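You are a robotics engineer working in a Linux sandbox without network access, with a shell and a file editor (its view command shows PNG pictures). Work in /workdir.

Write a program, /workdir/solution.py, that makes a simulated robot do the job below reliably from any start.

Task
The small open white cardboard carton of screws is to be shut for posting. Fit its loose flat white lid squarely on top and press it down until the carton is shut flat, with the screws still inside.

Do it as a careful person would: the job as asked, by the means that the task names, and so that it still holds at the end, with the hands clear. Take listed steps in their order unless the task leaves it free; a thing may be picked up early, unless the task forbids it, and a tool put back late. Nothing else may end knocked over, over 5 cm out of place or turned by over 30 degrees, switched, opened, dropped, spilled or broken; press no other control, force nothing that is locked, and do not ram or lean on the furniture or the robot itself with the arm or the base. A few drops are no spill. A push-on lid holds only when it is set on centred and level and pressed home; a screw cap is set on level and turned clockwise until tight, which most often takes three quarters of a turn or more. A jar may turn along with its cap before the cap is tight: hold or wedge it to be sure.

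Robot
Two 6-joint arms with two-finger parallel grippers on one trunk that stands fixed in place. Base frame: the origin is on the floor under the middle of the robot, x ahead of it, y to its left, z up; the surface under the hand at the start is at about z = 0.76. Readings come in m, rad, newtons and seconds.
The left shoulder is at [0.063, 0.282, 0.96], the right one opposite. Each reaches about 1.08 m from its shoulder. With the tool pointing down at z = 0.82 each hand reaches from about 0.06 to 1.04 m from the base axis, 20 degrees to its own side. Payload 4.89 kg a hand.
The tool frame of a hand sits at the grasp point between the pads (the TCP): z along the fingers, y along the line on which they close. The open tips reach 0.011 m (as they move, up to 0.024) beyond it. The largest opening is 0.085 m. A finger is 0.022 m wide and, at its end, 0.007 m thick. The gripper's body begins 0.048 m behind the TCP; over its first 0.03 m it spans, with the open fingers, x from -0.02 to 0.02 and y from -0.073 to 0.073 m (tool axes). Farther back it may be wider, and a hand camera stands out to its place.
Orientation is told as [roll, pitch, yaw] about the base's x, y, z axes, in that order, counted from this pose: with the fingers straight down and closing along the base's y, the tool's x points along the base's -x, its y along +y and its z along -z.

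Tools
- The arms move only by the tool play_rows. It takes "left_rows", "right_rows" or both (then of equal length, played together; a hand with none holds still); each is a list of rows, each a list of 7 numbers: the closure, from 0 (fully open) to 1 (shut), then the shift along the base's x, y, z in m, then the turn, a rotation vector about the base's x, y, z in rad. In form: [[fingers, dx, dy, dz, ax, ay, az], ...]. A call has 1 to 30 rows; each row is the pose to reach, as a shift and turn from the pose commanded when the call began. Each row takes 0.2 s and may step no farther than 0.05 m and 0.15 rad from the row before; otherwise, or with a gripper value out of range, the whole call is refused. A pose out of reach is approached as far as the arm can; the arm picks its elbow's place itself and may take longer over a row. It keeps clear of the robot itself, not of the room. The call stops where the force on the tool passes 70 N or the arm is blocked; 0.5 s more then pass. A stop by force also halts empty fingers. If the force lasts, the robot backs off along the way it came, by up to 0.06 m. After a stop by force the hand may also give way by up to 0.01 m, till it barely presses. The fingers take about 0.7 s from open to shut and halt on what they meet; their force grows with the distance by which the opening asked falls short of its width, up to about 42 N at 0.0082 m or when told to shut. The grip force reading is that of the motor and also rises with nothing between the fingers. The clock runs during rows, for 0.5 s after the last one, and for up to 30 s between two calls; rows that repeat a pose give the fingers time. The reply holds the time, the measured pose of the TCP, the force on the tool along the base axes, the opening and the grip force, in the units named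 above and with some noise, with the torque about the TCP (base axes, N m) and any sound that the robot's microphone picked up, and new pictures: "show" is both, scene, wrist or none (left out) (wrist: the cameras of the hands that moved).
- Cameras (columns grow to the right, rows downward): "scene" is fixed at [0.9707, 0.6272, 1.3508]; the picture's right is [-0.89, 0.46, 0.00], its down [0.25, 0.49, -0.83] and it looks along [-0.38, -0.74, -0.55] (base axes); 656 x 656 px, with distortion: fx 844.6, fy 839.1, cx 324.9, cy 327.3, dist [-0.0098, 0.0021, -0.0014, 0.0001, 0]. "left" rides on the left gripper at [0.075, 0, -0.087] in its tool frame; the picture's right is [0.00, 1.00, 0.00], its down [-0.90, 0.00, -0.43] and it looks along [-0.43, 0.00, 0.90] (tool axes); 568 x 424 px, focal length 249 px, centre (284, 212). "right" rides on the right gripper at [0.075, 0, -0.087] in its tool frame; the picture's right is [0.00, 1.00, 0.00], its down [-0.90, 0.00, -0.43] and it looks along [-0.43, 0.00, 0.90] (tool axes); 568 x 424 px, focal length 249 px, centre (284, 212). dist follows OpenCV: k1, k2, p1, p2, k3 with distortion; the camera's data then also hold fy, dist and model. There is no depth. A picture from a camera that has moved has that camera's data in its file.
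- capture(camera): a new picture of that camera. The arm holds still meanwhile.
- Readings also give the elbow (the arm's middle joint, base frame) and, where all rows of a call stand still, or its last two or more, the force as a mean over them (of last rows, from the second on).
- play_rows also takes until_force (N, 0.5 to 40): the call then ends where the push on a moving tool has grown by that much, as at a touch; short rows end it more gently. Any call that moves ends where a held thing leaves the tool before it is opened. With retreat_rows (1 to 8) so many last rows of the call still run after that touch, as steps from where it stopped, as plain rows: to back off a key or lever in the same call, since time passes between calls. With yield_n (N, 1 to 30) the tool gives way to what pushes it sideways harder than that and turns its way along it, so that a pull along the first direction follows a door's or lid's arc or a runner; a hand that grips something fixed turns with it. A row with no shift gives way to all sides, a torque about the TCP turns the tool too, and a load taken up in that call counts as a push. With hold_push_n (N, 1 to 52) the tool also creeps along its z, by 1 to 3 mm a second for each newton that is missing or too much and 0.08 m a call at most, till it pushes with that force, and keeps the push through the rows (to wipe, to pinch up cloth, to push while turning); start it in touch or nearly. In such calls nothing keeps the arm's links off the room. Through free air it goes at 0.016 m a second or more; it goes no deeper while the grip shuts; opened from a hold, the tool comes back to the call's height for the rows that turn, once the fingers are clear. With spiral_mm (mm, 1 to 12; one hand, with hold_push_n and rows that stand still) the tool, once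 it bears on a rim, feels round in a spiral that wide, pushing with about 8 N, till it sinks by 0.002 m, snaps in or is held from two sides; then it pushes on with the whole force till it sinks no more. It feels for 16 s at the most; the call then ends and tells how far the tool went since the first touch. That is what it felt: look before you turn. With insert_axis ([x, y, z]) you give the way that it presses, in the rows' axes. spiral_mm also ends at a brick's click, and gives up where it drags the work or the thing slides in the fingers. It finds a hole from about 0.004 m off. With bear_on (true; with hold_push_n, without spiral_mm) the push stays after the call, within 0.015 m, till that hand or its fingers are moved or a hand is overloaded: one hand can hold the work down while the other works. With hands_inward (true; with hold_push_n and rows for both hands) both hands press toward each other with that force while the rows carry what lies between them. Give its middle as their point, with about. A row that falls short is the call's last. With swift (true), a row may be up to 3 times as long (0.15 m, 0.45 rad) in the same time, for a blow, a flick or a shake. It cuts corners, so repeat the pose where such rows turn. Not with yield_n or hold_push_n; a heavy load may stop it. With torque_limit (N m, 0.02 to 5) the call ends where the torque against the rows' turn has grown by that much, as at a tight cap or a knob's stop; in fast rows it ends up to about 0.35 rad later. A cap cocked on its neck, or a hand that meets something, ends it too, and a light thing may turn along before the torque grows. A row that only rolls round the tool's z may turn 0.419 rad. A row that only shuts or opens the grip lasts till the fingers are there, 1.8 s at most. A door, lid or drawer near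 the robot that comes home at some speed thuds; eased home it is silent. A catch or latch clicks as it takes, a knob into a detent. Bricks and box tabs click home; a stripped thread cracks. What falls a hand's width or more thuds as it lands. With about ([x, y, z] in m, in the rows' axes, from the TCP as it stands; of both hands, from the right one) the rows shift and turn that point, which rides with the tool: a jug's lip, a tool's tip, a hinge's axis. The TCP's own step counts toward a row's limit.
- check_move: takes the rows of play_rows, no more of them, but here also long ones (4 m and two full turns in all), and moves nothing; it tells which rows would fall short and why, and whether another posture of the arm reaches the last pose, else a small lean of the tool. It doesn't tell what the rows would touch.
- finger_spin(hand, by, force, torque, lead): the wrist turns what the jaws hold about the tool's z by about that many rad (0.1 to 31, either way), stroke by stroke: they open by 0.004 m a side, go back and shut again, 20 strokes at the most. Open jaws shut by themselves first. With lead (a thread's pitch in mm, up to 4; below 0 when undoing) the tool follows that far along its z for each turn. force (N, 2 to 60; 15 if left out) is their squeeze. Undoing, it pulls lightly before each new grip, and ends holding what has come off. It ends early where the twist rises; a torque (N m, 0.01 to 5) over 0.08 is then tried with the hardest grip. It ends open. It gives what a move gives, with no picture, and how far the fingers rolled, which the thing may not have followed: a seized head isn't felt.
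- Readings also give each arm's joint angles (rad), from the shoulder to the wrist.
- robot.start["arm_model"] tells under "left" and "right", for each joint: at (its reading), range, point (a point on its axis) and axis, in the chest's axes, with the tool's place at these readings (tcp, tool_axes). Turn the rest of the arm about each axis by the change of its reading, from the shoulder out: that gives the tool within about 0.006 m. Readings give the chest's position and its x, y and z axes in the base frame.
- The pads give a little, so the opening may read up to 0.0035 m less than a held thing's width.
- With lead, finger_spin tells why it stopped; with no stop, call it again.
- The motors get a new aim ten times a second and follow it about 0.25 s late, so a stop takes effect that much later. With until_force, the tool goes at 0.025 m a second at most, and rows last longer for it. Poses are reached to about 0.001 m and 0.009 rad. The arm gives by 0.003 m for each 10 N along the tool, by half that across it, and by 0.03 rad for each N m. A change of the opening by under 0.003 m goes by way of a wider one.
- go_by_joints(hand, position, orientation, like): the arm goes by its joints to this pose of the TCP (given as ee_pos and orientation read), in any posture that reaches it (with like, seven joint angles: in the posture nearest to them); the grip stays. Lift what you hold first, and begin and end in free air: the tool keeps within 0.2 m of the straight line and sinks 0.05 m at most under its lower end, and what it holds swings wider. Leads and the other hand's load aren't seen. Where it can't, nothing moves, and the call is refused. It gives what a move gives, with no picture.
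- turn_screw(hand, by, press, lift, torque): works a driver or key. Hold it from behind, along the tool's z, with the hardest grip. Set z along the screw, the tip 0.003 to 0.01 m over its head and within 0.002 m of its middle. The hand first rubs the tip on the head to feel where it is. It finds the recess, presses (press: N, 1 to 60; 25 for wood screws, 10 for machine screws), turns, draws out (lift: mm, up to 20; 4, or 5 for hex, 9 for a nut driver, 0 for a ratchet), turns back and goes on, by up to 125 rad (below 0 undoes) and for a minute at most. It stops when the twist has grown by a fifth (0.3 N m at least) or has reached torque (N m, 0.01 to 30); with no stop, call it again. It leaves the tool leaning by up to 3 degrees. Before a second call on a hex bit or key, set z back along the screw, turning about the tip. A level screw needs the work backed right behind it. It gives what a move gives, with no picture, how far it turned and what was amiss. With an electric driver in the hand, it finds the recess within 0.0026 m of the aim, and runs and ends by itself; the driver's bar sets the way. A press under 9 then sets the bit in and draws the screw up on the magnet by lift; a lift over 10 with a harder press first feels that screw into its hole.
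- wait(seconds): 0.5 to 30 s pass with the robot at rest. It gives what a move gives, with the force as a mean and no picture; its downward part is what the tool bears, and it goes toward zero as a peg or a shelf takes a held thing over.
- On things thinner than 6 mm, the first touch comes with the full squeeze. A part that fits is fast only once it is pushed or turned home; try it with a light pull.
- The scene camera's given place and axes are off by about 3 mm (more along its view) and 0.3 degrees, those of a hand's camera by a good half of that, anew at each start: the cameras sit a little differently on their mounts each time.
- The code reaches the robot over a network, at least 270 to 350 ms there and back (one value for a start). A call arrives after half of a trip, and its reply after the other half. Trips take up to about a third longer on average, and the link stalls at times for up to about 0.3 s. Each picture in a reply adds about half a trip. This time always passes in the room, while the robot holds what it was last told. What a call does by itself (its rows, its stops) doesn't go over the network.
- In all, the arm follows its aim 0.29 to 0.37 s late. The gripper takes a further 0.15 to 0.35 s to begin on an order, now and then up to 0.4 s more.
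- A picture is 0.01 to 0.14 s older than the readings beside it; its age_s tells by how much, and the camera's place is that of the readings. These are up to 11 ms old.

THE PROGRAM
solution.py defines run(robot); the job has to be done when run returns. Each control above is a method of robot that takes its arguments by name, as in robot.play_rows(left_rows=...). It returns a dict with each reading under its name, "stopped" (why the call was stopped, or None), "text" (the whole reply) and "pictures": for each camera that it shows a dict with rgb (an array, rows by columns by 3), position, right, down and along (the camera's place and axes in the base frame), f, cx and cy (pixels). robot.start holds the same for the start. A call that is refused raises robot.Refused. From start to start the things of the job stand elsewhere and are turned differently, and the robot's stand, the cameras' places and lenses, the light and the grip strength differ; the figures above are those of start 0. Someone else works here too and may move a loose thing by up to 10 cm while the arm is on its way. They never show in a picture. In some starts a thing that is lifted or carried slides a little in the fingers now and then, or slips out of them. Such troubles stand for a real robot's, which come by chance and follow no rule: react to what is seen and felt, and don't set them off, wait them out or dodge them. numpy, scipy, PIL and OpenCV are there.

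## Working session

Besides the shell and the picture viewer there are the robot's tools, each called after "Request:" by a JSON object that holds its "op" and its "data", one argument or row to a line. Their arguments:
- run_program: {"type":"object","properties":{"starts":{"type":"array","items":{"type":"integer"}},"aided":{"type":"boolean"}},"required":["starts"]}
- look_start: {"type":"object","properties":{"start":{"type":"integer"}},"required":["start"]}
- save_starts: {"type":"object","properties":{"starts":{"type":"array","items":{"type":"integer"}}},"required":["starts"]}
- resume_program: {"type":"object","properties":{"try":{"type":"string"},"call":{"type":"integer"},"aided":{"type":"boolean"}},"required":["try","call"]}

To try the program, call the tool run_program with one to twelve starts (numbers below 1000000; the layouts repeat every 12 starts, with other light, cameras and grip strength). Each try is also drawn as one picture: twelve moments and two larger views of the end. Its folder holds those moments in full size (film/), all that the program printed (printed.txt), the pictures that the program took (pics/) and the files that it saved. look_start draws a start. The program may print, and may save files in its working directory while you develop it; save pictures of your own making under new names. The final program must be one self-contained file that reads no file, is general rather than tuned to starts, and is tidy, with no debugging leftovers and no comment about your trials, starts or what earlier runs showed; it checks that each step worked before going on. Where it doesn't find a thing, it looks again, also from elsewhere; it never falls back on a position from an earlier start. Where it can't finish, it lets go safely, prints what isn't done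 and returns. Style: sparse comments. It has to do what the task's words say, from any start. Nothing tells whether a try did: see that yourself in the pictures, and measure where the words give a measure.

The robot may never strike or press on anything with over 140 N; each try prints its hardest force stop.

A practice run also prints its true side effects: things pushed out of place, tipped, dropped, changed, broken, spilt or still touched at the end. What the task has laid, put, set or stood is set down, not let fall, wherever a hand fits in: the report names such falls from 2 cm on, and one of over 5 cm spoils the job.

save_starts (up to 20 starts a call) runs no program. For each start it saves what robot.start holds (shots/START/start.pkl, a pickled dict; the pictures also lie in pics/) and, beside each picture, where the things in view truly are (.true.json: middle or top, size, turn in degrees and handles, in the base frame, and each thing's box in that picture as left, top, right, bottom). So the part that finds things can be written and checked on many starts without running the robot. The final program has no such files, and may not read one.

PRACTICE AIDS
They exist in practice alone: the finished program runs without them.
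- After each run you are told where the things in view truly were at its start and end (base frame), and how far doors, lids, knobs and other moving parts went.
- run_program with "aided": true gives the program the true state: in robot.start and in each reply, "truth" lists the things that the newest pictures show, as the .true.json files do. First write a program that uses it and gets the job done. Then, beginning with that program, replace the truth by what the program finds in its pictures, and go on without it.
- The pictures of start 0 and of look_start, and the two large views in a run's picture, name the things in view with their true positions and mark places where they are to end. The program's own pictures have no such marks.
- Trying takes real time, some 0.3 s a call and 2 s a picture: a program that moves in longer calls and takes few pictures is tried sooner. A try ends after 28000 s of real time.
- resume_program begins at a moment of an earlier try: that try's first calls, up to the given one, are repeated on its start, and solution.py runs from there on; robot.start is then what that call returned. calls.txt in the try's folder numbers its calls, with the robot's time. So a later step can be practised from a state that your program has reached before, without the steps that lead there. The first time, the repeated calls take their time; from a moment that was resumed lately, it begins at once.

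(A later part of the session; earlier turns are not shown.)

```bash
cd /workdir/dev; ls; cat build.sh; wc -l p1_vision.py p2_hand.py p3_job.py; cat p1_vision.py
```

```text
base.py
build.sh
common.py
dbg.py
e_drop.py
e_pick.py
lg.sh
lk.py
mont.py
outline.py
p1_old.py
p1_vision.py
p2_hand.py
p2_old.py
p3_job.py
p3_old.py
sm.sh
t1.py
t10.py
t11.py
t12.py
t13.py
t14.py
t15.py
t16.py
t2.py
t3.py
t4.py
t5.py
t6.py
t7.py
t8.py
t9.py
tri.py
cd /workdir/dev; cat p1_vision.py p2_hand.py p3_job.py "$@" > ../solution.py; python3 -c "import ast;ast.parse(open('/workdir/solution.py').read())"
  289 p1_vision.py
  163 p2_hand.py
  365 p3_job.py
  817 total
"""Shut the small screw carton: fit its loose lid squarely on top and press it home."""
from dataclasses import dataclass, replace
from itertools import product, zip_longest

import cv2
import numpy as np
from scipy.spatial.transform import Rotation as Rot

TABLE = 0.76
LID = np.array([0.062, 0.048, 0.0008])
CARTON = np.array([0.060, 0.046, 0.016])
WALL = 0.002
CARD = 0.0022  # the lid's thickness to the touch
OPEN = 0.085
FREE_X = 0.87  # nearer than this and above FREE_Z the hands move unguarded
FREE_Z = 0.88
ROUNDS = 24
UP = np.array([0.0, 0.0, 1.0])
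TOOL_DOWN = Rot.from_euler("y", np.pi)


def lean(yaw, tilt=0.0):
    """Orientation of a hand that heads along yaw, its fingers tilted forward."""
    return Rot.from_euler("ZY", [yaw, -tilt])


def wrap(angle, period=2 * np.pi):
    return (angle + period / 2) % period - period / 2


def at_height(point, z):
    return np.array([point[0], point[1], z])


def apart(a, b):
    return np.linalg.norm((a - b)[..., :2], axis=-1)


def grid(xs, ys, zs=(0.0,)):
    return np.array(list(product(xs, ys, zs)), float)


def tip_length(width):
    """How far the fingertips reach beyond the TCP at this opening."""
    return float(np.interp(width, [0.0, 0.03, 0.048, 0.056, 0.062, 0.070, 0.085],
                           [0.0238, 0.0232, 0.0212, 0.0197, 0.0184, 0.0161, 0.0107]))


def fingertip(rot, width=0.0):
    """From the TCP to the lowest edge of fingers that are upright or tilted forward."""
    return rot.apply([-0.011, 0, -tip_length(width)])


# ---------------------------------------------------------------- seeing

@dataclass
class Thing:
    """The top face of the lid or the rim of the carton; its own x is the long side."""
    size: np.ndarray
    pos: np.ndarray
    rot: Rot
    support: float = 0.0
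    seen: float = 0.0

    @property
    def yaw(self):
        x = self.rot.apply([1, 0, 0])
        return float(np.arctan2(x[1], x[0]))

    @property
    def tilt(self):
        return float(np.arccos(min(1.0, self.rot.apply(UP)[2])))

    @property
    def rise(self):
        return self.pos[2] - self.size[2] - TABLE

    def world(self, local):
        return self.pos + local @ self.rot.as_matrix().T

    def corners(self, depth):
        a, b = self.size[:2] / 2
        return self.world(grid((-a, a), (-b, b), (0, -depth)))

    def matches(self, other, distance, angle):
        return apart(self.pos, other.pos) < distance and abs(wrap(self.yaw - other.yaw, np.pi)) < angle

    def gap(self, points):
        """Level distance of points from the outline, below zero inside it."""
        local = (points - self.pos) @ lean(self.yaw).as_matrix()
        return (np.abs(local[..., :2]) - self.size[:2] / 2).max(-1)


def outline(size, inset=0.0, count=16):
    """Points on the four sides of a rectangle, and their outward normals."""
    half = size[:2] / 2 - inset
    points, normals = np.zeros((4, count, 3)), np.zeros((4, count, 3))
    for side, (axis, sign) in enumerate(product((0, 1), (1, -1))):
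        points[side, :, axis] = sign * half[axis]
        points[side, :, 1 - axis] = np.linspace(-1, 1, count) * (half[1 - axis] - 0.003)
        normals[side, :, axis] = sign
    return points.reshape(-1, 3), normals.reshape(-1, 3)


class View:
    """A picture, sampled at points of the base frame."""

    def __init__(self, picture):
        self.picture = picture
        self.eye = np.array(picture["position"], float)
        self.axes = np.array([picture[k] for k in ("right", "down", "along")], float)
        self.rgb = np.asarray(picture["rgb"], np.float32)
        self.white = cv2.GaussianBlur(self.rgb.min(2), (0, 0), 0.6)
        self.clear = np.ones(self.white.shape, np.float32)

    def project(self, points):
        p = self.picture
        cam = (points - self.eye) @ self.axes.T
        depth = np.maximum(cam[..., 2], 1e-3)
        x, y = np.clip(cam[..., 0] / depth, -4, 4), np.clip(cam[..., 1] / depth, -4, 4)
        if p.get("dist") is not None:
            k1, k2, p1, p2, k3 = p["dist"]
            r = x * x + y * y
            radial = 1 + np.minimum(r, 2) * (k1 + np.minimum(r, 2) * (k2 + np.minimum(r, 2) * k3))
            x, y = (x * radial + 2 * p1 * x * y + p2 * (r + 2 * x * x),
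                    y * radial + 2 * p2 * x * y + p1 * (r + 2 * y * y))
        return np.stack([x * p["f"] + p["cx"], y * p.get("fy", p["f"]) + p["cy"]], -1) - 0.5

    def hide(self, points, margin=0):
        hull = cv2.convexHull(np.round(self.project(points)).astype(np.int32))
        cv2.fillConvexPoly(self.clear, hull, 0)
        cv2.polylines(self.clear, [hull], True, 0, 2 * margin + 1)

    def sample(self, points, image=None):
        """Values at a two-dimensional array of points, and which of them are in sight."""
        pixels = self.project(points).astype(np.float32)
        image = self.white if image is None else image
        values = cv2.remap(image, pixels, None, cv2.INTER_LINEAR, borderMode=cv2.BORDER_REPLICATE)
        return values, cv2.remap(self.clear, pixels, None, cv2.INTER_LINEAR) > 0.99

    def plan(self, centre, half, step=0.001):
        """The picture as seen from above on the level plane through centre."""
        x, y = np.meshgrid(*[np.arange(-round(half / step), round(half / step) + 1) * step] * 2)
        return self.sample(centre + np.stack([x, y, np.zeros_like(x)], -1))

    def pixel(self, point):
        return np.linalg.norm(point - self.eye) / self.picture["f"]

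    def rectangles(self, size, centre, half, count):
        """The best matches of a bright outline of this size, level at centre's height."""
        image, sight = self.plan(centre, half)
        image = np.log(cv2.GaussianBlur(image, (0, 0), 0.7) + 15)
        image[~sight] = np.nan
        middle = len(image) // 2
        reach = int(middle * 1.2)
        hits = []
        for degrees in range(0, 90, 5):
            warp = cv2.getRotationMatrix2D((middle, middle), degrees, 1)
            warp[:, 2] += reach - middle
            turned = cv2.warpAffine(image, warp, (2 * reach + 1,) * 2, borderValue=np.nan)
            scores = np.zeros((2,) + turned.shape, np.float32)
            for axis, sign in product((0, 1), (1, -1)):
                step = np.roll(turned, sign, axis) - np.roll(turned, -2 * sign, axis)
                edge = np.clip(step / 0.4, -0.2, 1)
                cv2.patchNaNs(edge, 0.3)
                edge = cv2.dilate(edge, np.ones((1, 3) if axis else (3, 1)))
                for quarter in (0, 1):
                    across, along = np.round(size[:2] * 1000).astype(int)[::1 if axis != quarter else -1]
                    line = cv2.blur(edge, (1, along - 3) if axis else (along - 3, 1))
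                    scores[quarter] += np.roll(line, -sign * (across // 2), axis) / 4
            for quarter, _ in product((0, 1), range(count)):
                _, score, _, peak = cv2.minMaxLoc(scores[quarter])
                cv2.circle(scores[quarter], peak, 20, 0, -1)
                yaw = np.radians(degrees)
                shift = lean(yaw).apply([peak[0] - reach, peak[1] - reach, 0]) / 1000
                hits.append((score, centre + shift, yaw + quarter * np.pi / 2))
        found = []
        for score, pos, yaw in sorted(hits, key=lambda hit: -hit[0]):
            if score > 0.5 and all(apart(pos, t.pos) > 0.012 or abs(wrap(yaw - t.yaw, np.pi)) > 1
                                   for t in found):
                found.append(Thing(size, pos, lean(yaw), score))
                if len(found) == count:
                    break
        return found

    def edges(self, thing, points, normals, span):
        """Offsets along the normals to a clear step from light to dark; wide spans favour inner steps."""
        offsets = np.linspace(-span, span, 61)
        values, sight = self.sample(thing.world(points[:, None] + offsets[:, None] * normals[:, None]))
        width = max(1.0, 0.4 * self.pixel(thing.pos) / (span / 30))
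        values = cv2.GaussianBlur(values, (0, 1), width, borderType=cv2.BORDER_REPLICATE)
        fall = -np.gradient(values, axis=1) * self.pixel(thing.pos) / (span / 30)
        inner = fall[:, 1:-1]
        peaks = ((inner >= fall[:, :-2]) & (inner > fall[:, 2:]) & (inner > 5)
                 & (inner > 0.55 * inner.max(1, keepdims=True)))
        best = np.where(peaks, np.abs(offsets[1:-1] + span - WALL), np.inf).argmin(1) + 1
        a, b, c = (fall[np.arange(len(points)), best + k] for k in (-1, 0, 1))
        fine = 0.5 * (a - c) / np.minimum(a - 2 * b + c, -1e-6)
        visible = sight[:, 20:41].all(1)
        return offsets[best] + fine.clip(-1, 1) * span / 30, peaks.any(1) & visible, visible

    def fit(self, thing, free=False, spans=(0.005, 0.003, 0.002)):
        """Lay the thing's outline on the edges in the picture; its height and tilt may be free."""
        points, normals = outline(thing.size)
        outer = len(points)
        pixel = self.pixel(thing.pos)
        if thing.size is CARTON and pixel < 0.0009:
            inner_points, inner_normals = outline(CARTON, WALL)
            points, normals = np.vstack([points, inner_points]), np.vstack([normals, -inner_normals])
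        unknowns = np.array([1, 1, free, 30 * free, 30 * free, 30, not free], float)  # shift, turn, bloom
        for span in np.maximum(spans, 2.5 * pixel):
            offsets, found, visible = self.edges(thing, points, normals, span)
            found[outer:] &= span < 1.2 * WALL
            rays = points - thing.rot.inv().apply(self.eye - thing.pos)
            pull = normals - UP * ((normals * rays).sum(1) / rays[:, 2])[:, None]
            slopes = np.hstack([pull, np.cross(points, pull), np.ones((len(points), 1))]) * unknowns
            weights = found * 1.0
            for scale in np.geomspace(span / 2, 0.4 * pixel, 6):
                change = np.linalg.solve((slopes.T * weights) @ slopes + np.diag([0.02] * 6 + [2.0]),
                                         slopes.T @ (weights * offsets))
                misses = offsets - slopes @ change
                weights = found / (1 + (misses / scale) ** 2) ** 2
            change *= unknowns
            thing = replace(thing, pos=thing.world(change[:3]), rot=thing.rot * Rot.from_rotvec(change[3:6]))
        on_edge = found & (np.abs(misses) + max(0.0, abs(change[6]) - 0.6 * pixel) < 0.0002 + 0.6 * pixel)
        return replace(thing, support=on_edge[:outer].sum() / max(1, visible[:outer].sum()),
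                       seen=visible[:outer].mean())

    def tones(self, thing):
        """Brightness of the border, how much darker it gets just inside, and the ground around."""
        def ring(inset):
            values, sight = self.sample(thing.world(outline(thing.size, inset)[0])[None])
            return np.where(sight, values, np.nan)[0]
        border = np.fmax(ring(0.001), ring(0.0018))
        inside = np.fmin(ring(0.004), ring(0.006))
        return (np.nanmedian(border), np.nanpercentile(inside / (border + 1), 35),
                np.nanpercentile(ring(-0.008), 35))

    def likeness(self, thing):
        """From 0 to 1: how much a fitted outline is like the lid (evenly white) or the carton (a light rim)."""
        if thing.seen < 0.5 or thing.support < 0.7 or thing.rise < -0.004 or thing.tilt > 0.6:
            return 0.0
        border, inside, ground = self.tones(thing)
        dimmest = 120 if thing.size is LID and thing.rise < CARTON[2] / 2 else 80
        if not (border > max(dimmest, 1.8 * ground) and (inside > 0.88 if thing.size is LID else inside < 0.86)):
            return 0.0
        return thing.support * thing.seen * min(1.0, border / 150)

    def search(self, size, centre, half, raised=False):
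        """Things of this size round centre, the likeliest first; with raised, also lying on something."""
        def likely(things):
            return sorted(filter(self.likeness, things), key=self.likeness, reverse=True)

        def seeds(rise):
            return self.rectangles(size, at_height(centre, TABLE + size[2] + rise), half, 3 if rise else 5)

        starts = seeds(0) + (seeds(CARTON[2]) if raised and size is LID else [])
        found = likely(map(self.fit, starts))
        if raised and not (found and found[0].support > 0.88):
            found = likely(found + [self.fit(seed, True, (0.008, 0.005, 0.003, 0.002))
                                    for seed in starts + seeds(CARTON[2] / 2)])
        return found


class Bench:
    """What the hand cameras last saw of the bench top: 0 where it is bare, 1 where something lies."""
    CENTRE, HALF, STEP = np.array([0.8, 0.0, TABLE]), 0.5, 0.002

    def __init__(self):
        self.ticks = np.arange(-round(self.HALF / self.STEP), round(self.HALF / self.STEP) + 1) * self.STEP
        self.cells = self.CENTRE + np.stack(np.meshgrid(self.ticks, self.ticks, 0.0), -1)[:, :, 0]
        self.taken = np.full(self.cells.shape[:2], 0.3, np.float32)

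    def add(self, view):
        shade = np.log(cv2.GaussianBlur(view.rgb, (0, 0), 1.0) + 12)
        edges = cv2.morphologyEx(shade, cv2.MORPH_GRADIENT, np.ones((3, 3))).max(2) > 0.25
        marks, sight = view.sample(self.cells, np.float32(edges | (view.white > 140)))
        marks = cv2.morphologyEx(cv2.medianBlur(marks, 3), cv2.MORPH_CLOSE, np.ones((9, 9)))
        sight &= apart(self.cells, view.eye) < 1.8 * (view.eye[2] - TABLE)
        self.taken[sight] = marks[sight]

    def clutter(self, points, radius, ignore=()):
        """The share of the bench that is taken within radius of each point."""
        taken = self.taken.copy()
        for thing in ignore:
            taken[thing.gap(self.cells) < 0.004 + thing.size[2]] = 0
        disc = cv2.getStructuringElement(cv2.MORPH_ELLIPSE, (2 * round(radius / self.STEP) + 1,) * 2)
        index = np.round((points - self.cells[0, 0]) / self.STEP).astype(int).clip(0, len(taken) - 1)
        return cv2.filter2D(taken, -1, disc / disc.sum())[index[..., 1], index[..., 0]]
```

```bash
cd /workdir/dev; cat p2_hand.py
```

```text
# ---------------------------------------------------------------- moving

class Hand:
    """One arm with its gripper and camera."""

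    def __init__(self, robot, side):
        self.robot, self.side, self.reply = robot, side, robot.start
        self.sign = 1 if side == "left" else -1
        self.aim, self.aim_rot = self.pos, self.rot
        self.opening = OPEN
        self.heard = ""
        model = robot.start["arm_model"][side]
        self.shoulder = np.add(model["point"][0], robot.start["chest position"])
        self.mount = np.zeros(7)  # the camera's shift, turn and change of focal length
        self.calibrated = False

    def reading(self, name):
        return np.array(self.reply[f"{self.side}_{name}"], float)

    @property
    def pos(self):
        return self.reading("ee_pos")

    @property
    def rot(self):
        return Rot.from_euler("xyz", self.reading("orientation"))

    @property
    def heading(self):
        return self.rot.as_euler("ZYX")[0]

    @property
    def laden(self):
        return self.reading("width") - self.opening > 0.0007

    def slack(self, pos, rot=lean(0)):
        """How much farther the arm could stretch at these places of the TCP."""
        axis = rot.apply(-UP)
        wrist = pos - 0.242 * axis - self.shoulder
        radius = np.hypot(wrist[..., 0], wrist[..., 1])
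        plane = np.arctan2(wrist[..., 1], wrist[..., 0]) + self.sign * np.arcsin(np.minimum(0.134 / radius, 1))
        pitch = np.arctan2(axis[0] * np.cos(plane) + axis[1] * np.sin(plane), -axis[2])
        out = np.sqrt(np.maximum(radius ** 2 - 0.134 ** 2, 0)) - 0.1 * np.cos(pitch)
        return 0.817 - np.hypot(out, wrist[..., 2] - 0.1 * np.sin(pitch))

    def play(self, poses, openings=(), **options):
        """Run through the poses in one call; False if it was stopped."""
        rows = [np.r_[np.clip(1 - opening / OPEN, 0, 1), pos - self.aim,
                      (rot * self.aim_rot.inv()).as_rotvec()].tolist()
                for (pos, rot), opening in zip_longest(poses, openings, fillvalue=self.opening)]
        self.reply = self.robot.play_rows(**{f"{self.side}_rows": rows}, **options)
        self.heard += str(self.reply.get("heard") or "")
        stopped = self.reply["stopped"]
        self.aim, self.aim_rot = (self.pos, self.rot) if stopped else poses[-1]
        return not stopped

    def move(self, path, rot=None, step=0.04, guard=None):
        """Go to a place, or along several, while turning to rot; False if stopped."""
        path = np.vstack([self.aim, path])
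        lengths = np.r_[0, np.cumsum(np.linalg.norm(np.diff(path, axis=0), axis=1) + 1e-9)]
        first = self.aim_rot.as_euler("ZYX")
        turn = (self.aim_rot if rot is None else rot).as_euler("ZYX") - first
        count = int(np.ceil(max(lengths[-1] / step, np.linalg.norm(turn) / 0.14)))
        poses = [(np.array([np.interp(share * lengths[-1], lengths, path[:, k]) for k in range(3)]),
                  Rot.from_euler("ZYX", first + share * turn)) for share in np.arange(1, count + 1) / count]
        options = {"until_force": guard} if guard else {}
        poses += [] if guard else poses[-1:]
        return all(self.play(poses[k:k + 22], **options) for k in range(0, len(poses), 22))

    def go(self, pos, rot=None):
        """Move, feeling the way wherever something may stand in it."""
        free = pos[0] <= FREE_X + 0.001 and pos[2] >= FREE_Z - 0.001
        return self.move(pos, rot, step=0.04 if free else 0.01, guard=None if free else 5.0)

    def withdraw(self):
        """Come straight up, then back into free air."""
        if self.aim[2] < FREE_Z - 0.001 or self.aim[0] > FREE_X + 0.001:
            above = self.aim + 0.016 * UP
            back = at_height(above + 0.1 * self.aim_rot.apply(UP), max(FREE_Z, above[2]))
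            end = np.array([min(back[0], FREE_X), back[1], back[2]])
            if not self.move([above, back, end], step=0.016):
                self.move(end, step=0.016)

    def approach(self, pos, rot):
        """Come in from free air along the fingers."""
        entry = at_height(pos + 0.13 * rot.apply(UP), FREE_Z)
        return (self.go(np.minimum(entry, [FREE_X, 1, 1]), rot)
                and (entry[0] <= FREE_X or self.go(entry)) and self.go(pos))

    def park(self):
        self.withdraw()
        place = np.array([0.5, 0.42 * self.sign, 1.05])
        if np.linalg.norm(place - self.aim) > 0.01:
            self.move([at_height(self.aim, max(self.aim[2], 0.95)), place], lean(0))

    def settle(self, pos, rot):
        """Go to a pose and take out what the joints' play leaves over."""
        moved = self.move(pos, rot, step=0.01)
        for _ in range(3):
            miss, twist = pos - self.pos, rot * self.rot.inv()
            if not moved or (np.abs(miss).max() < 0.0006 and twist.magnitude() < 0.009):
                break
            moved = self.move(self.aim + 0.7 * miss, Rot.from_rotvec(0.7 * twist.as_rotvec()) * self.aim_rot)
        return moved

    def touch(self, depth, force=3.0, step=0.002):
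        """Sink by up to depth; True if something was met."""
        self.move(self.aim - depth * UP, step=step, guard=force)
        return "force" in (self.reply["stopped"] or "")

    def grip(self, opening, slowly=False):
        openings = np.interp(np.arange(1, 10), [0, 6], [self.opening, opening]) if slowly else [opening]
        self.opening = opening
        return self.play([(self.aim, self.aim_rot)] * len(openings), openings)

    def set_down(self):
        """Lower what the fingers hold until it rests on something, and let go."""
        if self.laden:
            self.touch((self.aim + fingertip(self.aim_rot, self.opening))[2] - TABLE + 0.002)
        self.grip(min(OPEN, self.opening + 0.014))

    def look(self):
        """A new picture, with the camera's mount corrected and the gripper masked."""
        picture = dict(self.robot.capture(camera=self.side)["pictures"][self.side])
        tool = self.rot * TOOL_DOWN
        picture["position"] = picture["position"] + tool.apply(self.mount[:3])
        for name in ("right", "down", "along"):
            picture[name] = Rot.from_rotvec(tool.apply(self.mount[3:6])).apply(np.array(picture[name]))
        picture.update({name: picture[name] * (1 + self.mount[6]) for name in ("f", "fy") if name in picture})
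        view = View(picture)
        width = float(self.reading("width"))
        half, tip = width / 2, tip_length(width)
        pad = grid((-0.011, 0.011), (half, half + 0.0075), (tip, tip - 0.038))
        back = np.vstack([grid((-0.007, 0.007), (half + 0.004, half + 0.011), (tip - 0.008,)),
                          grid((-0.008, 0.008), (half + 0.004, half + 0.02), (tip - 0.04,))])
        links = np.vstack([grid((-0.014, 0.016), (half, half + 0.03), (tip - 0.044,)),
                           grid((-0.02, 0.018), (0.002, 0.072), (-0.085,))])
        body = grid((-0.03, 0.02), (0, 0.035), (-0.052, -0.085))
        for part, sign in product((pad, back, links, body), (1, -1)):
            view.hide(self.pos + tool.apply(part * [1, sign, 1]), 3 if self.calibrated else 7)
        return view

    def calibrate(self, sightings):
        """Work out the camera's mount and lens from several looks at one thing at rest."""
        ends = grid((-0.03, 0.03), (0,))
        first = sightings[0][2].world(ends)
        rows, misses = [np.diag([500] * 3 + [300] * 3 + [60] + [0] * 3)], [np.zeros(10)]
        for rot, view, thing in sightings:
            axes = (rot * TOOL_DOWN).as_matrix()
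            for end in thing.world(ends):
                ray = end - view.eye
                level = (np.eye(3) - np.outer(ray / ray[2], UP))[:2] / 0.0003
                rows.append(level @ np.column_stack([
                    -axes, np.cross(ray, axes.T).T, view.axes[:2].T @ view.axes[:2] @ ray,
                    np.eye(3)[:, :2], np.cross(UP, end - thing.pos)]))
                misses.append(level @ (end - first[apart(first, end).argmin()]))
        rows, misses = np.vstack(rows), np.concatenate(misses)
        change = np.linalg.lstsq(rows, misses, rcond=None)[0]
        if np.abs(rows @ change - misses)[10:].max() < 5:
            self.mount += change[:7]
            self.calibrated = True
```

```bash
cd /workdir/dev; cat p3_job.py; cat dbg.py; cat e_drop.py; cat sm.sh lg.sh lk.py
```

```text
@dataclass
class Grasp:
    """A hold on the carton; offset leads from its middle to the TCP, in the axes of the heading."""
    hand: Hand
    heading: float
    tilt: float
    offset: np.ndarray
    width: float

    def pose(self, middle, turn=0.0):
        return middle + lean(self.heading + turn).apply(self.offset), lean(self.heading + turn, self.tilt)


def overhang(pos, rot):
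    """How far the hand's body reaches toward the tall things at the back of the bench."""
    body = np.vstack([grid((-0.02, 0.02), (-0.05, 0.05), (0.05,)), grid((0.05, -0.09), (-0.03, 0.03), (0.08,)),
                      grid((-0.045, 0.045), (-0.045, 0.045), (0.16,))])
    return np.maximum(0.0, pos[..., 0] + rot.apply(body)[:, 0].max() - FREE_X - 0.06)


# ---------------------------------------------------------------- the job

class Unfinished(Exception):
    pass


class Job:
    def __init__(self, robot):
        self.robot = robot
        self.hands = [Hand(robot, "right"), Hand(robot, "left")]
        self.worker = self.hands[0]
        self.bench = Bench()
        self.lid = self.carton = self.home = None
        self.lid_misses = self.carton_misses = 0
        self.dice = np.random.default_rng(0)

    def use(self, hand):
        for other in self.hands:
            if other is not hand:
                other.park()
        hand.withdraw()
        return hand

    def survey(self, hand):
        view = hand.look()
        self.bench.add(view)
        return view

    def inspect(self, point):
        """Look at a place from above, or from a stand-off if it lies far out."""
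        near = point[1] * self.worker.sign > -0.22
        hand = self.use(next(h for h in self.hands if (h is self.worker) == near))
        for share in np.linspace(0, 1.6, 17):
            pos, rot = np.array([point[0] - 0.14 * share, point[1], FREE_Z]), lean(0, 0.44 * share)
            if pos[0] <= FREE_X and hand.slack(pos, rot) > 0.015:
                break
        hand.opening = OPEN
        hand.go(np.minimum(pos, [FREE_X, 1, 1]), rot)
        return self.survey(hand)

    def leads(self, size, last):
        """Places to look at: where the thing last was, what the scene camera suggests, the whole bench."""
        def hints(reply):
            return [t.pos for t in View(reply["pictures"]["scene"]).search(size, Bench.CENTRE, 0.38)[:3]]

        yield from [last.pos] if last else hints(self.robot.start)
        for hand in self.hands:
            hand.park()
        yield from hints(self.robot.capture(camera="scene"))
        yield from grid((0.98, 0.8, 0.62), (0.0, -0.12, 0.12, -0.26, 0.26))

    def confirm(self, thing):
        """A look from aside tells the real thing from a look-alike at another height."""
        view = self.inspect(thing.pos + [0, 0.05 * self.worker.sign, 0])
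        again = view.fit(thing)
        return view.likeness(again) > 0 and again.matches(thing, 0.0025, 0.06)

    def find(self, size, last):
        doubted = []
        for guess in self.leads(size, last):
            for _ in range(3):
                view = self.inspect(guess)
                thing = next((t for t in view.search(size, guess, 0.15, raised=True)
                              if sum(apart(t.pos, pos) < 0.03 for pos in doubted) < 2), None)
                if not thing:
                    break
                if apart(thing.pos, guess) < 0.03:
                    plain = view.likeness(thing) > 0.9 and thing.tilt < 0.01 and self.within_reach(thing)
                    if plain or (thing.seen > 0.9 and thing.support > 0.8 and self.confirm(thing)):
                        return thing
                    doubted.append(thing.pos)
                guess = thing.pos
        raise Unfinished(f"the {'lid' if size is LID else 'open carton'} was not found")

    def calibrate(self):
        hand, sightings = self.use(self.worker), []
        base = np.array([min(self.lid.pos[0], FREE_X - 0.02), self.lid.pos[1], FREE_Z])
        for x, y, z, yaw in ((0, 0.15, 0, 0), (-0.06, 0.02, 0, 1.5), (0, 0, 0.09, 0), (-0.03, -0.07, 0, -0.9)):
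            hand.go(base + [x, y * hand.sign, z], lean(yaw * hand.sign))
            view = self.survey(hand)
            lid = view.fit(self.lid, spans=(0.009, 0.004, 0.002))
            if view.likeness(lid) > 0.6:
                sightings.append((hand.rot, view, lid))
        if len(sightings) > 2:
            hand.calibrate(sightings)

    def within_reach(self, thing):
        """Whether the worker can get over the thing with its fingers straight down."""
        return thing.pos[0] < FREE_X + 0.02 and self.worker.slack(at_height(thing.pos, TABLE + 0.05)) > 0.022

    def free_spots(self, thing, other):
        """Places where the worker can handle a thing, and what each costs."""
        spots = grid(np.arange(0.55, FREE_X - 0.015, 0.01), np.arange(-0.35, 0.35, 0.01), (TABLE,))
        spots = spots[(self.worker.slack(spots + 0.05 * UP) > 0.028) & (other.gap(spots) > 0.06)]
        own = [thing] if thing.tilt < 0.05 and thing.rise < 0.004 else []
        costs = 30 * self.bench.clutter(spots, 0.04, own) + 6 * self.bench.clutter(spots, 0.055, own)
        return spots + thing.size[2] * UP, costs + apart(spots, thing.pos)

    def convey(self, hand, goal, rot, ignore):
        """Take a low load to the goal, round what lies on the bench; False if stopped."""
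        middle = (hand.aim + goal) / 2
        vias = middle + grid(*[np.arange(-5, 6) * 0.02] * 2)
        slack = min(0.02, hand.slack(middle, hand.aim_rot)) - 1e-6
        vias = vias[(vias[:, 0] <= max(FREE_X, middle[0])) & (hand.slack(vias, hand.aim_rot) > slack)]
        cost = 0.05 * apart(vias, middle)
        for end in (hand.aim, goal):
            clutter = self.bench.clutter(np.linspace(end, vias, 15), 0.042, ignore)
            cost += apart(vias, end) * (1 + 25 * clutter.mean(0))
        return hand.move([vias[np.argmin(cost)], goal], rot, step=0.012, guard=8.0)

    def grasps(self, top):
        """Ways to take the carton at its near end: by a wall while it is open, else across the lid."""
        depth, sides = 0.0095, (1, -1) if top.size is CARTON else (0,)
        for hand, quarter, side, tilt in product(self.hands, range(4), sides, np.radians([0, 20, 33, 45, 48])):
            length, across = top.size[quarter % 2], top.size[1 - quarter % 2]
            width = WALL if side else across
            edge = [0.007 + depth * np.tan(tilt) - length / 2, side * (across - WALL) / 2, -depth]
            yield Grasp(hand, wrap(top.yaw + quarter * np.pi / 2), tilt, edge - fingertip(lean(0, tilt), width), width)

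    def strain(self, grasp, middles, turn=0.0):
        """What it costs to hold the carton so at these places; infinite out of reach."""
        pos, rot = grasp.pose(middles, turn)
        heading = abs(grasp.heading + turn)
        slack = np.minimum(grasp.hand.slack(pos, rot), grasp.hand.slack(pos + 0.02 * UP, rot))
        possible = (slack > 0.002) & (heading < (1.0 if grasp.tilt > 0.5 else 1.7))
        cost = 10 * overhang(pos, rot) + 5 * np.maximum(0.0, 0.03 - slack) + 0.1 * (grasp.tilt + heading)
        if grasp.tilt > 0.5 and possible.any():
            cost += self.bench.clutter(pos + rot.apply([-0.09, 0, 0.09]), 0.038, [self.lid])  # the low camera
        return np.where(possible, cost + 0.1 * self.carton_misses * self.dice.random(), np.inf)

    def shift(self, top, grasp, goal, turn):
        """Carry the carton to the goal and set it down; its top where it should then be."""
        hand, lift = self.use(grasp.hand), 0.018 * UP
        pos, rot = grasp.pose(top.pos)
        hand.opening = grasp.width + 0.016
        if not hand.approach(pos + lift, rot) or hand.touch(lift[2]):
            self.carton_misses += 1
            return top
        hand.grip(max(0.0, grasp.width - 0.004))
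        end, end_rot = grasp.pose(goal, turn)
        lifted = hand.laden and hand.move(pos + lift, step=0.005)
        if not (lifted and self.convey(hand, end + lift, end_rot, [top, self.home or top])):
            self.carton_misses += 1
        hand.set_down()
        return replace(top, pos=at_height(hand.pos - lean(hand.heading).apply(grasp.offset), goal[2]))

    def fetch(self):
        """Bring the open carton to where the lid can be set on from above."""
        carton = self.carton
        cost, grasp = min(((self.strain(g, carton.pos) + 0.05 * (g.hand is not self.worker), g)
                           for g in self.grasps(carton)), key=lambda option: option[0])
        if np.isinf(cost):
            raise Unfinished("the carton is out of reach")
        turn = -grasp.heading if grasp.tilt > 0.5 else 0.0
        spots, costs = self.free_spots(carton, self.lid)
        costs += 2 * self.strain(grasp, spots, turn) + 0.5 * apart(spots, self.lid.pos)
        self.carton = self.shift(carton, grasp, spots[np.argmin(costs)], turn)
        if not self.home and apart(self.carton.pos, carton.pos) > 0.005:
            self.home = carton

    def put_back(self):
        """Return the shut carton to where it was fetched from."""
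        for tries_left in range(5, -1, -1):
            lid, home = self.lid, self.home
            if not home or lid.matches(home, 0.035, 0.3):
                return
            turn = wrap(home.yaw - lid.yaw, np.pi)
            spots = home.pos + grid(*[np.arange(-5, 6) * 0.004] * 2, (LID[2],))
            options = [(self.strain(g, lid.pos) + self.strain(g, spots, turn) + 25 * apart(spots, home.pos), g)
                       for g in self.grasps(lid)]
            costs, grasp = min(options, key=lambda option: option[0].min())
            if np.isinf(costs.min()) or not tries_left:
                raise Unfinished("it could not be carried there")
            self.lid = self.find(LID, self.shift(lid, grasp, spots[np.argmin(costs)], turn))

    def drag(self):
        """Slide the lid with a fingertip to where it can be picked up."""
        lid, self.lid_misses = self.lid, 0
        spots, costs = self.free_spots(lid, self.carton)
        costs += 20 * self.bench.clutter(np.linspace(lid.pos, spots, 12), 0.036, [lid]).mean(0)
        way = at_height(spots[np.argmin(costs + (apart(spots, lid.pos) < 0.02))] - lid.pos, 0)
        points = lid.world(grid((-0.018, 0, 0.018), (-0.011, 0, 0.011)))
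        point = points[np.argmin(apart(points, lid.pos + 0.012 * way / np.linalg.norm(way)) + 5 * points[:, 2])]
        options = []
        for hand, tilt in product(self.hands, np.radians([10, 20, 33, 42])):
            rot = lean(0, tilt)
            pos = point - fingertip(rot)
            if min(hand.slack(pos, rot), hand.slack(pos + way, rot)) > 0.008:
                cost = 10 * overhang(pos, rot) + 0.1 * tilt + 0.2 * (hand is not self.worker)
                options.append((cost, hand, pos, rot))
        if not options:
            raise Unfinished("the lid is out of reach")
        _, hand, pos, rot = min(options, key=lambda option: option[0])
        self.use(hand).opening = 0.0
        if hand.approach(pos + 0.02 * UP, rot) and hand.touch(0.026 + lid.rise):
            hand.move(hand.aim - 0.0015 * UP)
            hand.move(hand.aim + way, step=0.005, guard=15.0)
            self.lid = replace(lid, pos=lid.pos + at_height(hand.pos - pos, 0))

    def held(self, view, expected):
        """The lid in the worker's fingers, or None; its height is known better by feel than by sight."""
        seeds = [expected] + view.rectangles(LID, expected.pos, 0.06, 1)
        lid = max((view.fit(seed, free=True) for seed in seeds), key=lambda thing: thing.support)
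        error = lid.pos[2] - expected.pos[2]
        if lid.support < 0.7 or abs(error) > 0.008:
            return None
        ray = lid.pos - view.eye
        return replace(lid, pos=lid.pos - ray / ray[2] * np.clip(error, -0.002, 0.002))

    def pick(self):
        """Take the lid by its long edges; the lid as it hangs in the fingers, or None."""
        hand, lid = self.use(self.worker), self.lid
        heading = min((h for h in wrap(lid.yaw + np.array([0, np.pi])) if abs(h) < 1.8),
                      key=lambda h: abs(h - wrap(self.carton.yaw, np.pi)))
        hand.opening = LID[1] + 0.008
        tip = tip_length(hand.opening)
        if not hand.approach(lid.pos + (tip + 0.02) * UP, lean(heading)):
            self.lid_misses += 3
            return None
        lid = hand.look().fit(lid)
        if lid.support < 0.7:
            return None
        hand.settle(at_height(lid.pos, lid.pos[2] + tip + 0.02), lean(heading + wrap(lid.yaw - heading, np.pi)))
        if hand.touch(0.0215 if lid.rise > 0.011 else 0.027 + lid.rise):
            if hand.pos[2] - tip > lid.pos[2] + 0.003:
                self.lid_misses += 3
                return None
            hand.move(hand.aim - 0.006 * UP)  # keeps the tips on the bench while they close
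        hand.grip(LID[1] - 0.0018, slowly=True)  # a hard squeeze would spring the thin card out
        start = hand.pos
        above = at_height(hand.aim, start[2] + max(0.009, 0.025 - lid.rise))
        if not any(hand.move(above, step=0.005) for _ in range(3)):
            return None
        return self.held(hand.look(), replace(lid, pos=lid.pos + hand.pos - start))

    def hover(self, lid, ahead=0.0):
        """Hold the lid in line over the carton, or somewhat ahead; the lid as then seen, and the picture."""
        hand, carton = self.worker, self.carton
        start, start_rot = hand.pos, hand.rot
        turns = wrap(carton.yaw - lid.yaw, np.pi) + np.array([0, np.pi, -np.pi])
        turn = min(turns[np.abs(hand.heading + turns) < (1.9 if ahead else 2.3)], key=abs)
        rot = lean(hand.heading + turn)
        goal = carton.pos + rot.apply([ahead, 0, 0.01]) - lean(turn).apply(lid.pos - start)
        if not ahead or self.convey(hand, goal, rot, [self.lid, carton]):
            hand.settle(goal, rot)
        moved = hand.rot * start_rot.inv()
        view = hand.look()
        return self.held(view, replace(lid, pos=hand.pos + moved.apply(lid.pos - start), rot=moved * lid.rot)), view

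    def place(self, lid):
        """Set the held lid on the rim; False if either of them is not where it should be."""
        hand = self.worker
        lid, view = self.hover(lid, ahead=0.016)
        if not lid:
            return False
        view.hide(lid.corners(0.006), 4)
        rim = view.fit(self.carton, spans=(0.003, 0.002, 0.002))
        if rim.seen < 0.15 or rim.support < 0.6 or not rim.matches(self.carton, 0.004, 0.05):
            return False
        self.carton = rim
        for _ in range(3):
            lid, _ = self.hover(lid)
            if not lid or lid.matches(rim, 0.0012, 0.015):
                break
        if not (lid and lid.matches(rim, 0.0025, 0.04)):
            return False
        hand.move(hand.aim + (rim.pos[2] + 0.002 - lid.pos[2]) * UP, step=0.003)
        hand.grip(LID[1] + 0.008)
        self.lid = lid
        return True

    def lay_aside(self):
        """Set down on a free spot whatever may still be between the worker's fingers."""
        hand = self.worker
        if hand.opening < LID[1]:
            if hand.laden:
                spots, costs = self.free_spots(self.lid, self.carton)
                self.convey(hand, at_height(spots[np.argmin(costs)], hand.aim[2]), None, [self.lid, self.carton])
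            hand.set_down()
            self.lid = replace(self.lid, pos=at_height(hand.pos, self.lid.pos[2]))

    def press(self):
        """Press the lid home with closed fingers; True if it snapped in and lies flat."""
        hand = self.use(self.worker)
        hand.opening = 0.0
        flat = at_height(self.lid.pos, self.carton.pos[2] + CARD + tip_length(0))
        if not (hand.approach(flat + 0.008 * UP, lean(0)) and hand.touch(0.013)):
            return False
        for force in (15.0, 30.0):
            hand.touch(0.018, force, step=0.001)
            if "snap" in hand.heard:
                return hand.pos[2] < flat[2] + 0.001
        return False

    def advance(self):
        """Look at how things lie and take the next step; True once the carton is shut."""
        lid = self.lid = self.find(LID, self.lid)
        if abs(lid.rise - CARTON[2]) < 0.005 and lid.tilt < 0.1:
            if not self.carton or apart(lid.pos, self.carton.pos) > 0.04:
                self.carton = Thing(CARTON, at_height(lid.pos, TABLE + CARTON[2]), lid.rot)
            if lid.matches(self.carton, 0.005, 0.1) and self.within_reach(lid) and self.press():
                return True
        if not (self.carton and lid.rise > 0.004 and apart(lid.pos, self.carton.pos) < 0.065):
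            carton = self.carton = self.find(CARTON, self.carton)
            if carton.tilt > 0.07 or carton.rise > 0.006 or not self.within_reach(carton):
                self.fetch()
                return False
        if lid.tilt > 0.17 or self.lid_misses > 3 or not self.within_reach(lid):
            self.drag()
            return False
        held = self.pick()
        self.lid_misses = 0 if held else self.lid_misses + 1
        if not (held and self.place(held)):
            self.lay_aside()
        return False

    def shut(self):
        for _ in range(3):
            self.lid = self.find(LID, self.lid)
            self.worker = max(self.hands, key=lambda hand: hand.slack(self.lid.pos))
            self.calibrate()
            if self.worker.calibrated:
                break
        if not any(self.advance() for _ in range(ROUNDS)):
            raise Unfinished("the lid could not be set on and pressed home")

    def clear_hands(self):
        for hand in self.hands:
            if hand.laden and hand.aim[2] < FREE_Z - 0.02:
                hand.set_down()
            hand.park()


def run(robot):
    job = Job(robot)
    undone = "The carton is not shut"
    try:
        job.shut()
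        undone = "The carton is shut, but not back in its place"
        job.put_back()
    except (Unfinished, robot.Refused) as reason:
        print(f"{undone}: {reason}")
    job.clear_hands()


import pickle as _pk, traceback as _tb, time as _time
_LOOKS=[]; _OUT=[]; _S={}
def _f(x):
    if isinstance(x,Thing): return f"<{'L' if x.size is LID else 'C'} {x.pos[0]:.4f},{x.pos[1]:.4f} r{x.rise*1000:.1f} y{np.degrees(x.yaw):.1f} t{np.degrees(x.tilt):.1f} s{x.support:.2f} v{x.seen:.2f}>"
    if isinstance(x,Grasp): return f'G({x.hand.side} h{np.degrees(x.heading):.0f} t{np.degrees(x.tilt):.0f} {x.offset.round(3)} w{x.width})'
    if isinstance(x,View): return 'view'
    if isinstance(x,Hand): return x.side
    if isinstance(x,Rot): return 'R'+str(np.round(x.as_euler('ZYX',degrees=True),1))
    if x is LID: return 'LID'
    if x is CARTON: return 'CARTON'
    if isinstance(x,(list,tuple)): return '('+' '.join(_f(y) for y in x)+')'
    return str(np.round(x,4)) if isinstance(x,(np.ndarray,float)) else str(x)
def note(*a):
    _OUT.append(' '.join(_f(x) for x in a)); open('out.txt','w').write('\n'.join(_OUT)+'\n')
def _truth(tr):
    return ' '.join(f"{'L' if 'lid' in t['name'] else 'C'}{t['centre']}y{t.get('yaw')}"+(f"t{t['tilt']}" if t.get('tilt') else '') for t in (tr or []) if 'carton' in t['name'])
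class _Spy:
    def __init__(s,r): s._r=r; s.start=r.start; s.Refused=r.Refused; s.last=r.start; s.n=0; s.truth=r.start.get('truth')
    def __getattr__(s,name):
        f=getattr(s._r,name)
        def call(**kw):
            r=f(**kw); s.n+=1
            if r.get('truth'): s.truth=r['truth']
            if name=='capture':
                d=dict(call=s.n,camera=kw['camera'],pic=r['pictures'][kw['camera']],truth=r.get('truth'),reply={k:v for k,v in s.last.items() if k not in('pictures','truth','text')},mount=_S.get('mount'))
                _pk.dump(d,open('look%03d.pkl'%s.n,'wb')); note('     ',s.n,'look',kw['camera'],_truth(r.get('truth')))
            else:
                s.last=r; side='left' if 'left_rows' in kw else 'right'
                note('        ',s.n,f"t{r['t']:.0f}",side[0],np.array(r[side+'_ee_pos']),np.round(np.degrees(r[side+'_orientation']),1),'w',r[side+'_width'],'g',r[side+'_grasp_force'],'F',r[side+'_force'],('STOP '+r['stopped'][:70]) if r['stopped'] else '',('HEARD '+str(r['heard'])) if r.get('heard') else '')
            return r
        return call
def _trace(cls,name,enter=True):
    f=getattr(cls,name,None)
    if f is None: return
    def g(self,*a,**k):
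        if enter: note('>',name,*a)
        r=f(self,*a,**k); note('<' if enter else '   =',name,r)
        if name=='calibrate' and cls is Hand: _S['mount']=self.mount.copy(); note('   mount',self.mount*1000,self.calibrated)
        return r
    setattr(cls,name,g)
for _n in 'find fetch drag pick place press lay_aside put_back shift confirm'.split(): _trace(Job,_n)
for _n in 'held convey'.split(): _trace(Job,_n,False)
_trace(View,'search',False); _trace(Hand,'calibrate',False)
_fit=View.fit
def _fit2(self,thing,*a,**k):
    r=_fit(self,thing,*a,**k)
    if k.get('spans') in ((0.003,0.002,0.002),(0.009,0.004,0.002)): note('   = fit',r)
    return r
View.fit=_fit2
_run=run
def run(robot):
    _S['spy']=_Spy(robot)
    try: _run(_S['spy'])
    except Exception: note(_tb.format_exc()); raise

ROUNDS=30
_place=Job.place
def _place2(self,lid):
    if 'plan' not in _S:
        c=self.carton; k=0 if c.pos[0]>.77 else 1
        _S['plan']=[[('rel',.011,.006,20),('rel',0,-.04,0),('rel',.042,0,10),('abs',.90,-.03,30),('rel',.002,.002,5)],
                    [('rel',.003,0,88),('rel',.03,-.03,35),('abs',.735,.005,70),('rel',0,.053,0),('abs',.865,.03,80)]][k]
    if not _S['plan']: return _place(self,lid)
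    kind,x,y,a=_S['plan'].pop(0); note('> scenario',kind,x,y,a)
    c=self.carton
    self.carton=replace(c,pos=c.world(np.array([x,y,0])),rot=lean(c.yaw+np.radians(a))) if kind=='rel' else replace(c,pos=np.array([x,y,.776]),rot=lean(np.radians(a)))
    l,_=self.hover(lid,ahead=1e-6); self.carton=c; h=self.worker
    h.move(h.aim-.005*UP); h.grip(.06); self.lid=l or lid
    return True
Job.place=_place2
# sm.sh RUN : one line a try
for d in /workdir/runs/$1_*; do echo -n "$(basename $d): "; grep -o '^> [a-z_]*\( LID\| CARTON\)\?\|^< pick None\|^< place False\|^< press [TF]\|^< confirm F\|HEARD [a-z ,]*\|held thing left\|Traceback\|convey False\|blocked\|out of reach' $d/out.txt | sed 's/^> find LID/l/; s/^> find CARTON/c/; s/^> confirm/?/; s/^< confirm F/NO/; s/^> //; s/^< //' | tr '\n' ' '; echo; done
# lg.sh DIR FROMPATTERN TOPATTERN
sed -n "/$2/,/$3/p" /workdir/runs/$1/out.txt | sed 's/  */ /g; s/STOP stopped in row \([0-9]*\) ([a-z]* hand):/STOP\1/; s/the force on the tool changed.*by as m[a-z ]*/force /' | cut -c1-170
# lk.py COLS SCALE [crop=l,t,r,b] DIR:n,n ...
import sys,pickle,cv2,numpy as np,os
if os.path.exists('/tmp/a.png'): os.remove('/tmp/a.png')
cols,sc=int(sys.argv[1]),float(sys.argv[2]); ims=[]; crop=(0,0,568,424)
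for a in sys.argv[3:]:
    if a.startswith('crop='): crop=eval(a[5:]); continue
    d,ns=a.split(':')
    for n in ns.split(','):
        im=np.array(pickle.load(open(f'/workdir/runs/{d}/look{int(n):03d}.pkl','rb'))['pic']['rgb'],np.uint8)
        im=cv2.resize(im,(568,424))[crop[1]:crop[3],crop[0]:crop[2]]
        im=cv2.resize(im,None,fx=sc,fy=sc,interpolation=cv2.INTER_CUBIC); cv2.putText(im,f'{d}:{n}',(4,14),0,.45,(255,255,0)); ims.append(im)
while len(ims)%cols: ims.append(ims[0]*0)
cv2.imwrite('/tmp/a.png',np.vstack([np.hstack(ims[i:i+cols]) for i in range(0,len(ims),cols)])[...,::-1])
```

```bash
cd /workdir/dev; bash sm.sh 014; grep -n '^> drag\|^> scenario\|^< find <L' ../runs/014_start3/out.txt | cut -c1-110 | head -80
```

```text
014_start2: l l c pick scenario l pick scenario l ? drag l ? drag l ? drag l ? drag l ? drag l ? drag l ? drag l ? drag l ? drag l ? drag l ? drag l ? drag l ? drag l ? drag l ? drag l ? drag l c pick pick None lay_aside l c drag l c pick scenario l ? c drag l ? c drag l ? c drag l ? c drag l ? c drag l ? c drag l ? c drag l ? c drag l ? c drag 
014_start3: l l c pick scenario l pick scenario l ? drag l ? drag l ? drag l ? drag l ? drag l ? drag l ? drag l ? drag l ? drag l c pick scenario l ? drag l ? c ? fetch shift l c pick held thing left pick None lay_aside l c pick held thing left pick None lay_aside l c pick held thing left pick None lay_aside l c pick held thing left pick None lay_aside l c drag l c pick scenario l ? c drag l ? c drag l c pick scenario l pick place place False lay_aside l c pick place held thing left l press HEARD snap press T put_back shift l ? 
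7:< find <L 0.7907,-0.0801 r0.0 y90.0 t0.0 s1.00 v1.00>
26:< find <L 0.7900,-0.0802 r0.0 y90.1 t0.0 s1.00 v1.00>
48:> scenario rel 0.011 0.006 20
61:< find <L 0.7920,0.0751 r16.0 y28.4 t0.0 s0.98 v1.00>
74:> scenario rel 0 -0.04 0
94:< find <L 0.7880,0.0278 r8.1 y8.3 t21.0 s1.00 v1.00>
95:> drag
114:< find <L 0.7883,0.0284 r7.7 y8.3 t20.9 s1.00 v1.00>
115:> drag
134:< find <L 0.7879,0.0282 r7.9 y8.3 t20.7 s1.00 v1.00>
135:> drag
154:< find <L 0.7878,0.0283 r7.4 y8.2 t20.4 s1.00 v1.00>
155:> drag
174:< find <L 0.7886,0.0289 r7.4 y7.9 t20.2 s1.00 v1.00>
175:> drag
194:< find <L 0.7885,0.0287 r7.3 y8.1 t20.2 s1.00 v1.00>
195:> drag
214:< find <L 0.7886,0.0287 r7.0 y8.0 t20.1 s1.00 v1.00>
215:> drag
234:< find <L 0.7887,0.0287 r6.8 y8.1 t20.1 s1.00 v1.00>
235:> drag
254:< find <L 0.7880,0.0290 r6.5 y8.2 t20.3 s1.00 v1.00>
255:> drag
267:< find <L 0.7905,-0.0375 r0.0 y8.2 t0.0 s1.00 v1.00>
285:> scenario rel 0.042 0 10
302:< find <L 0.8219,0.0813 r11.8 y18.6 t19.4 s1.00 v1.00>
303:> drag
323:< find <L 0.8186,0.0211 r10.2 y65.2 t25.0 s1.00 v1.00>
354:< find <L 0.8393,0.0112 r0.0 y92.1 t0.0 s1.00 v1.00>
380:< find <L 0.8359,0.0103 r0.0 y92.7 t0.0 s1.00 v1.00>
411:< find <L 0.8310,0.0099 r0.0 y93.9 t0.0 s1.00 v1.00>
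438:< find <L 0.8249,0.0099 r0.0 y95.4 t0.0 s1.00 v1.00>
465:< find <L 0.8195,0.0092 r0.0 y96.2 t0.0 s1.00 v1.00>
471:> drag
483:< find <L 0.7997,-0.0046 r0.0 y95.7 t0.0 s1.00 v1.00>
502:> scenario abs 0.9 -0.03 30
522:< find <L 0.8985,-0.0311 r0.0 y29.1 t0.0 s1.00 v1.00>
528:> drag
541:< find <L 0.8990,-0.0312 r0.0 y29.1 t0.0 s1.00 v1.00>
547:> drag
559:< find <L 0.8178,-0.0294 r0.0 y29.8 t0.0 s1.00 v1.00>
579:> scenario rel 0.002 0.002 5
592:< find <L 0.7821,-0.1622 r16.0 y45.7 t0.0 s0.91 v1.00>
624:< find <L 0.7695,-0.0604 r0.0 y39.5 t0.0 s1.00 v1.00>
664:< find <L 0.7923,-0.1448 r16.0 y39.6 t0.0 s0.98 v1.00>
693:< find <L 0.7664,0.0175 r20.4 y40.0 t7.1 s1.00 v1.00>
```

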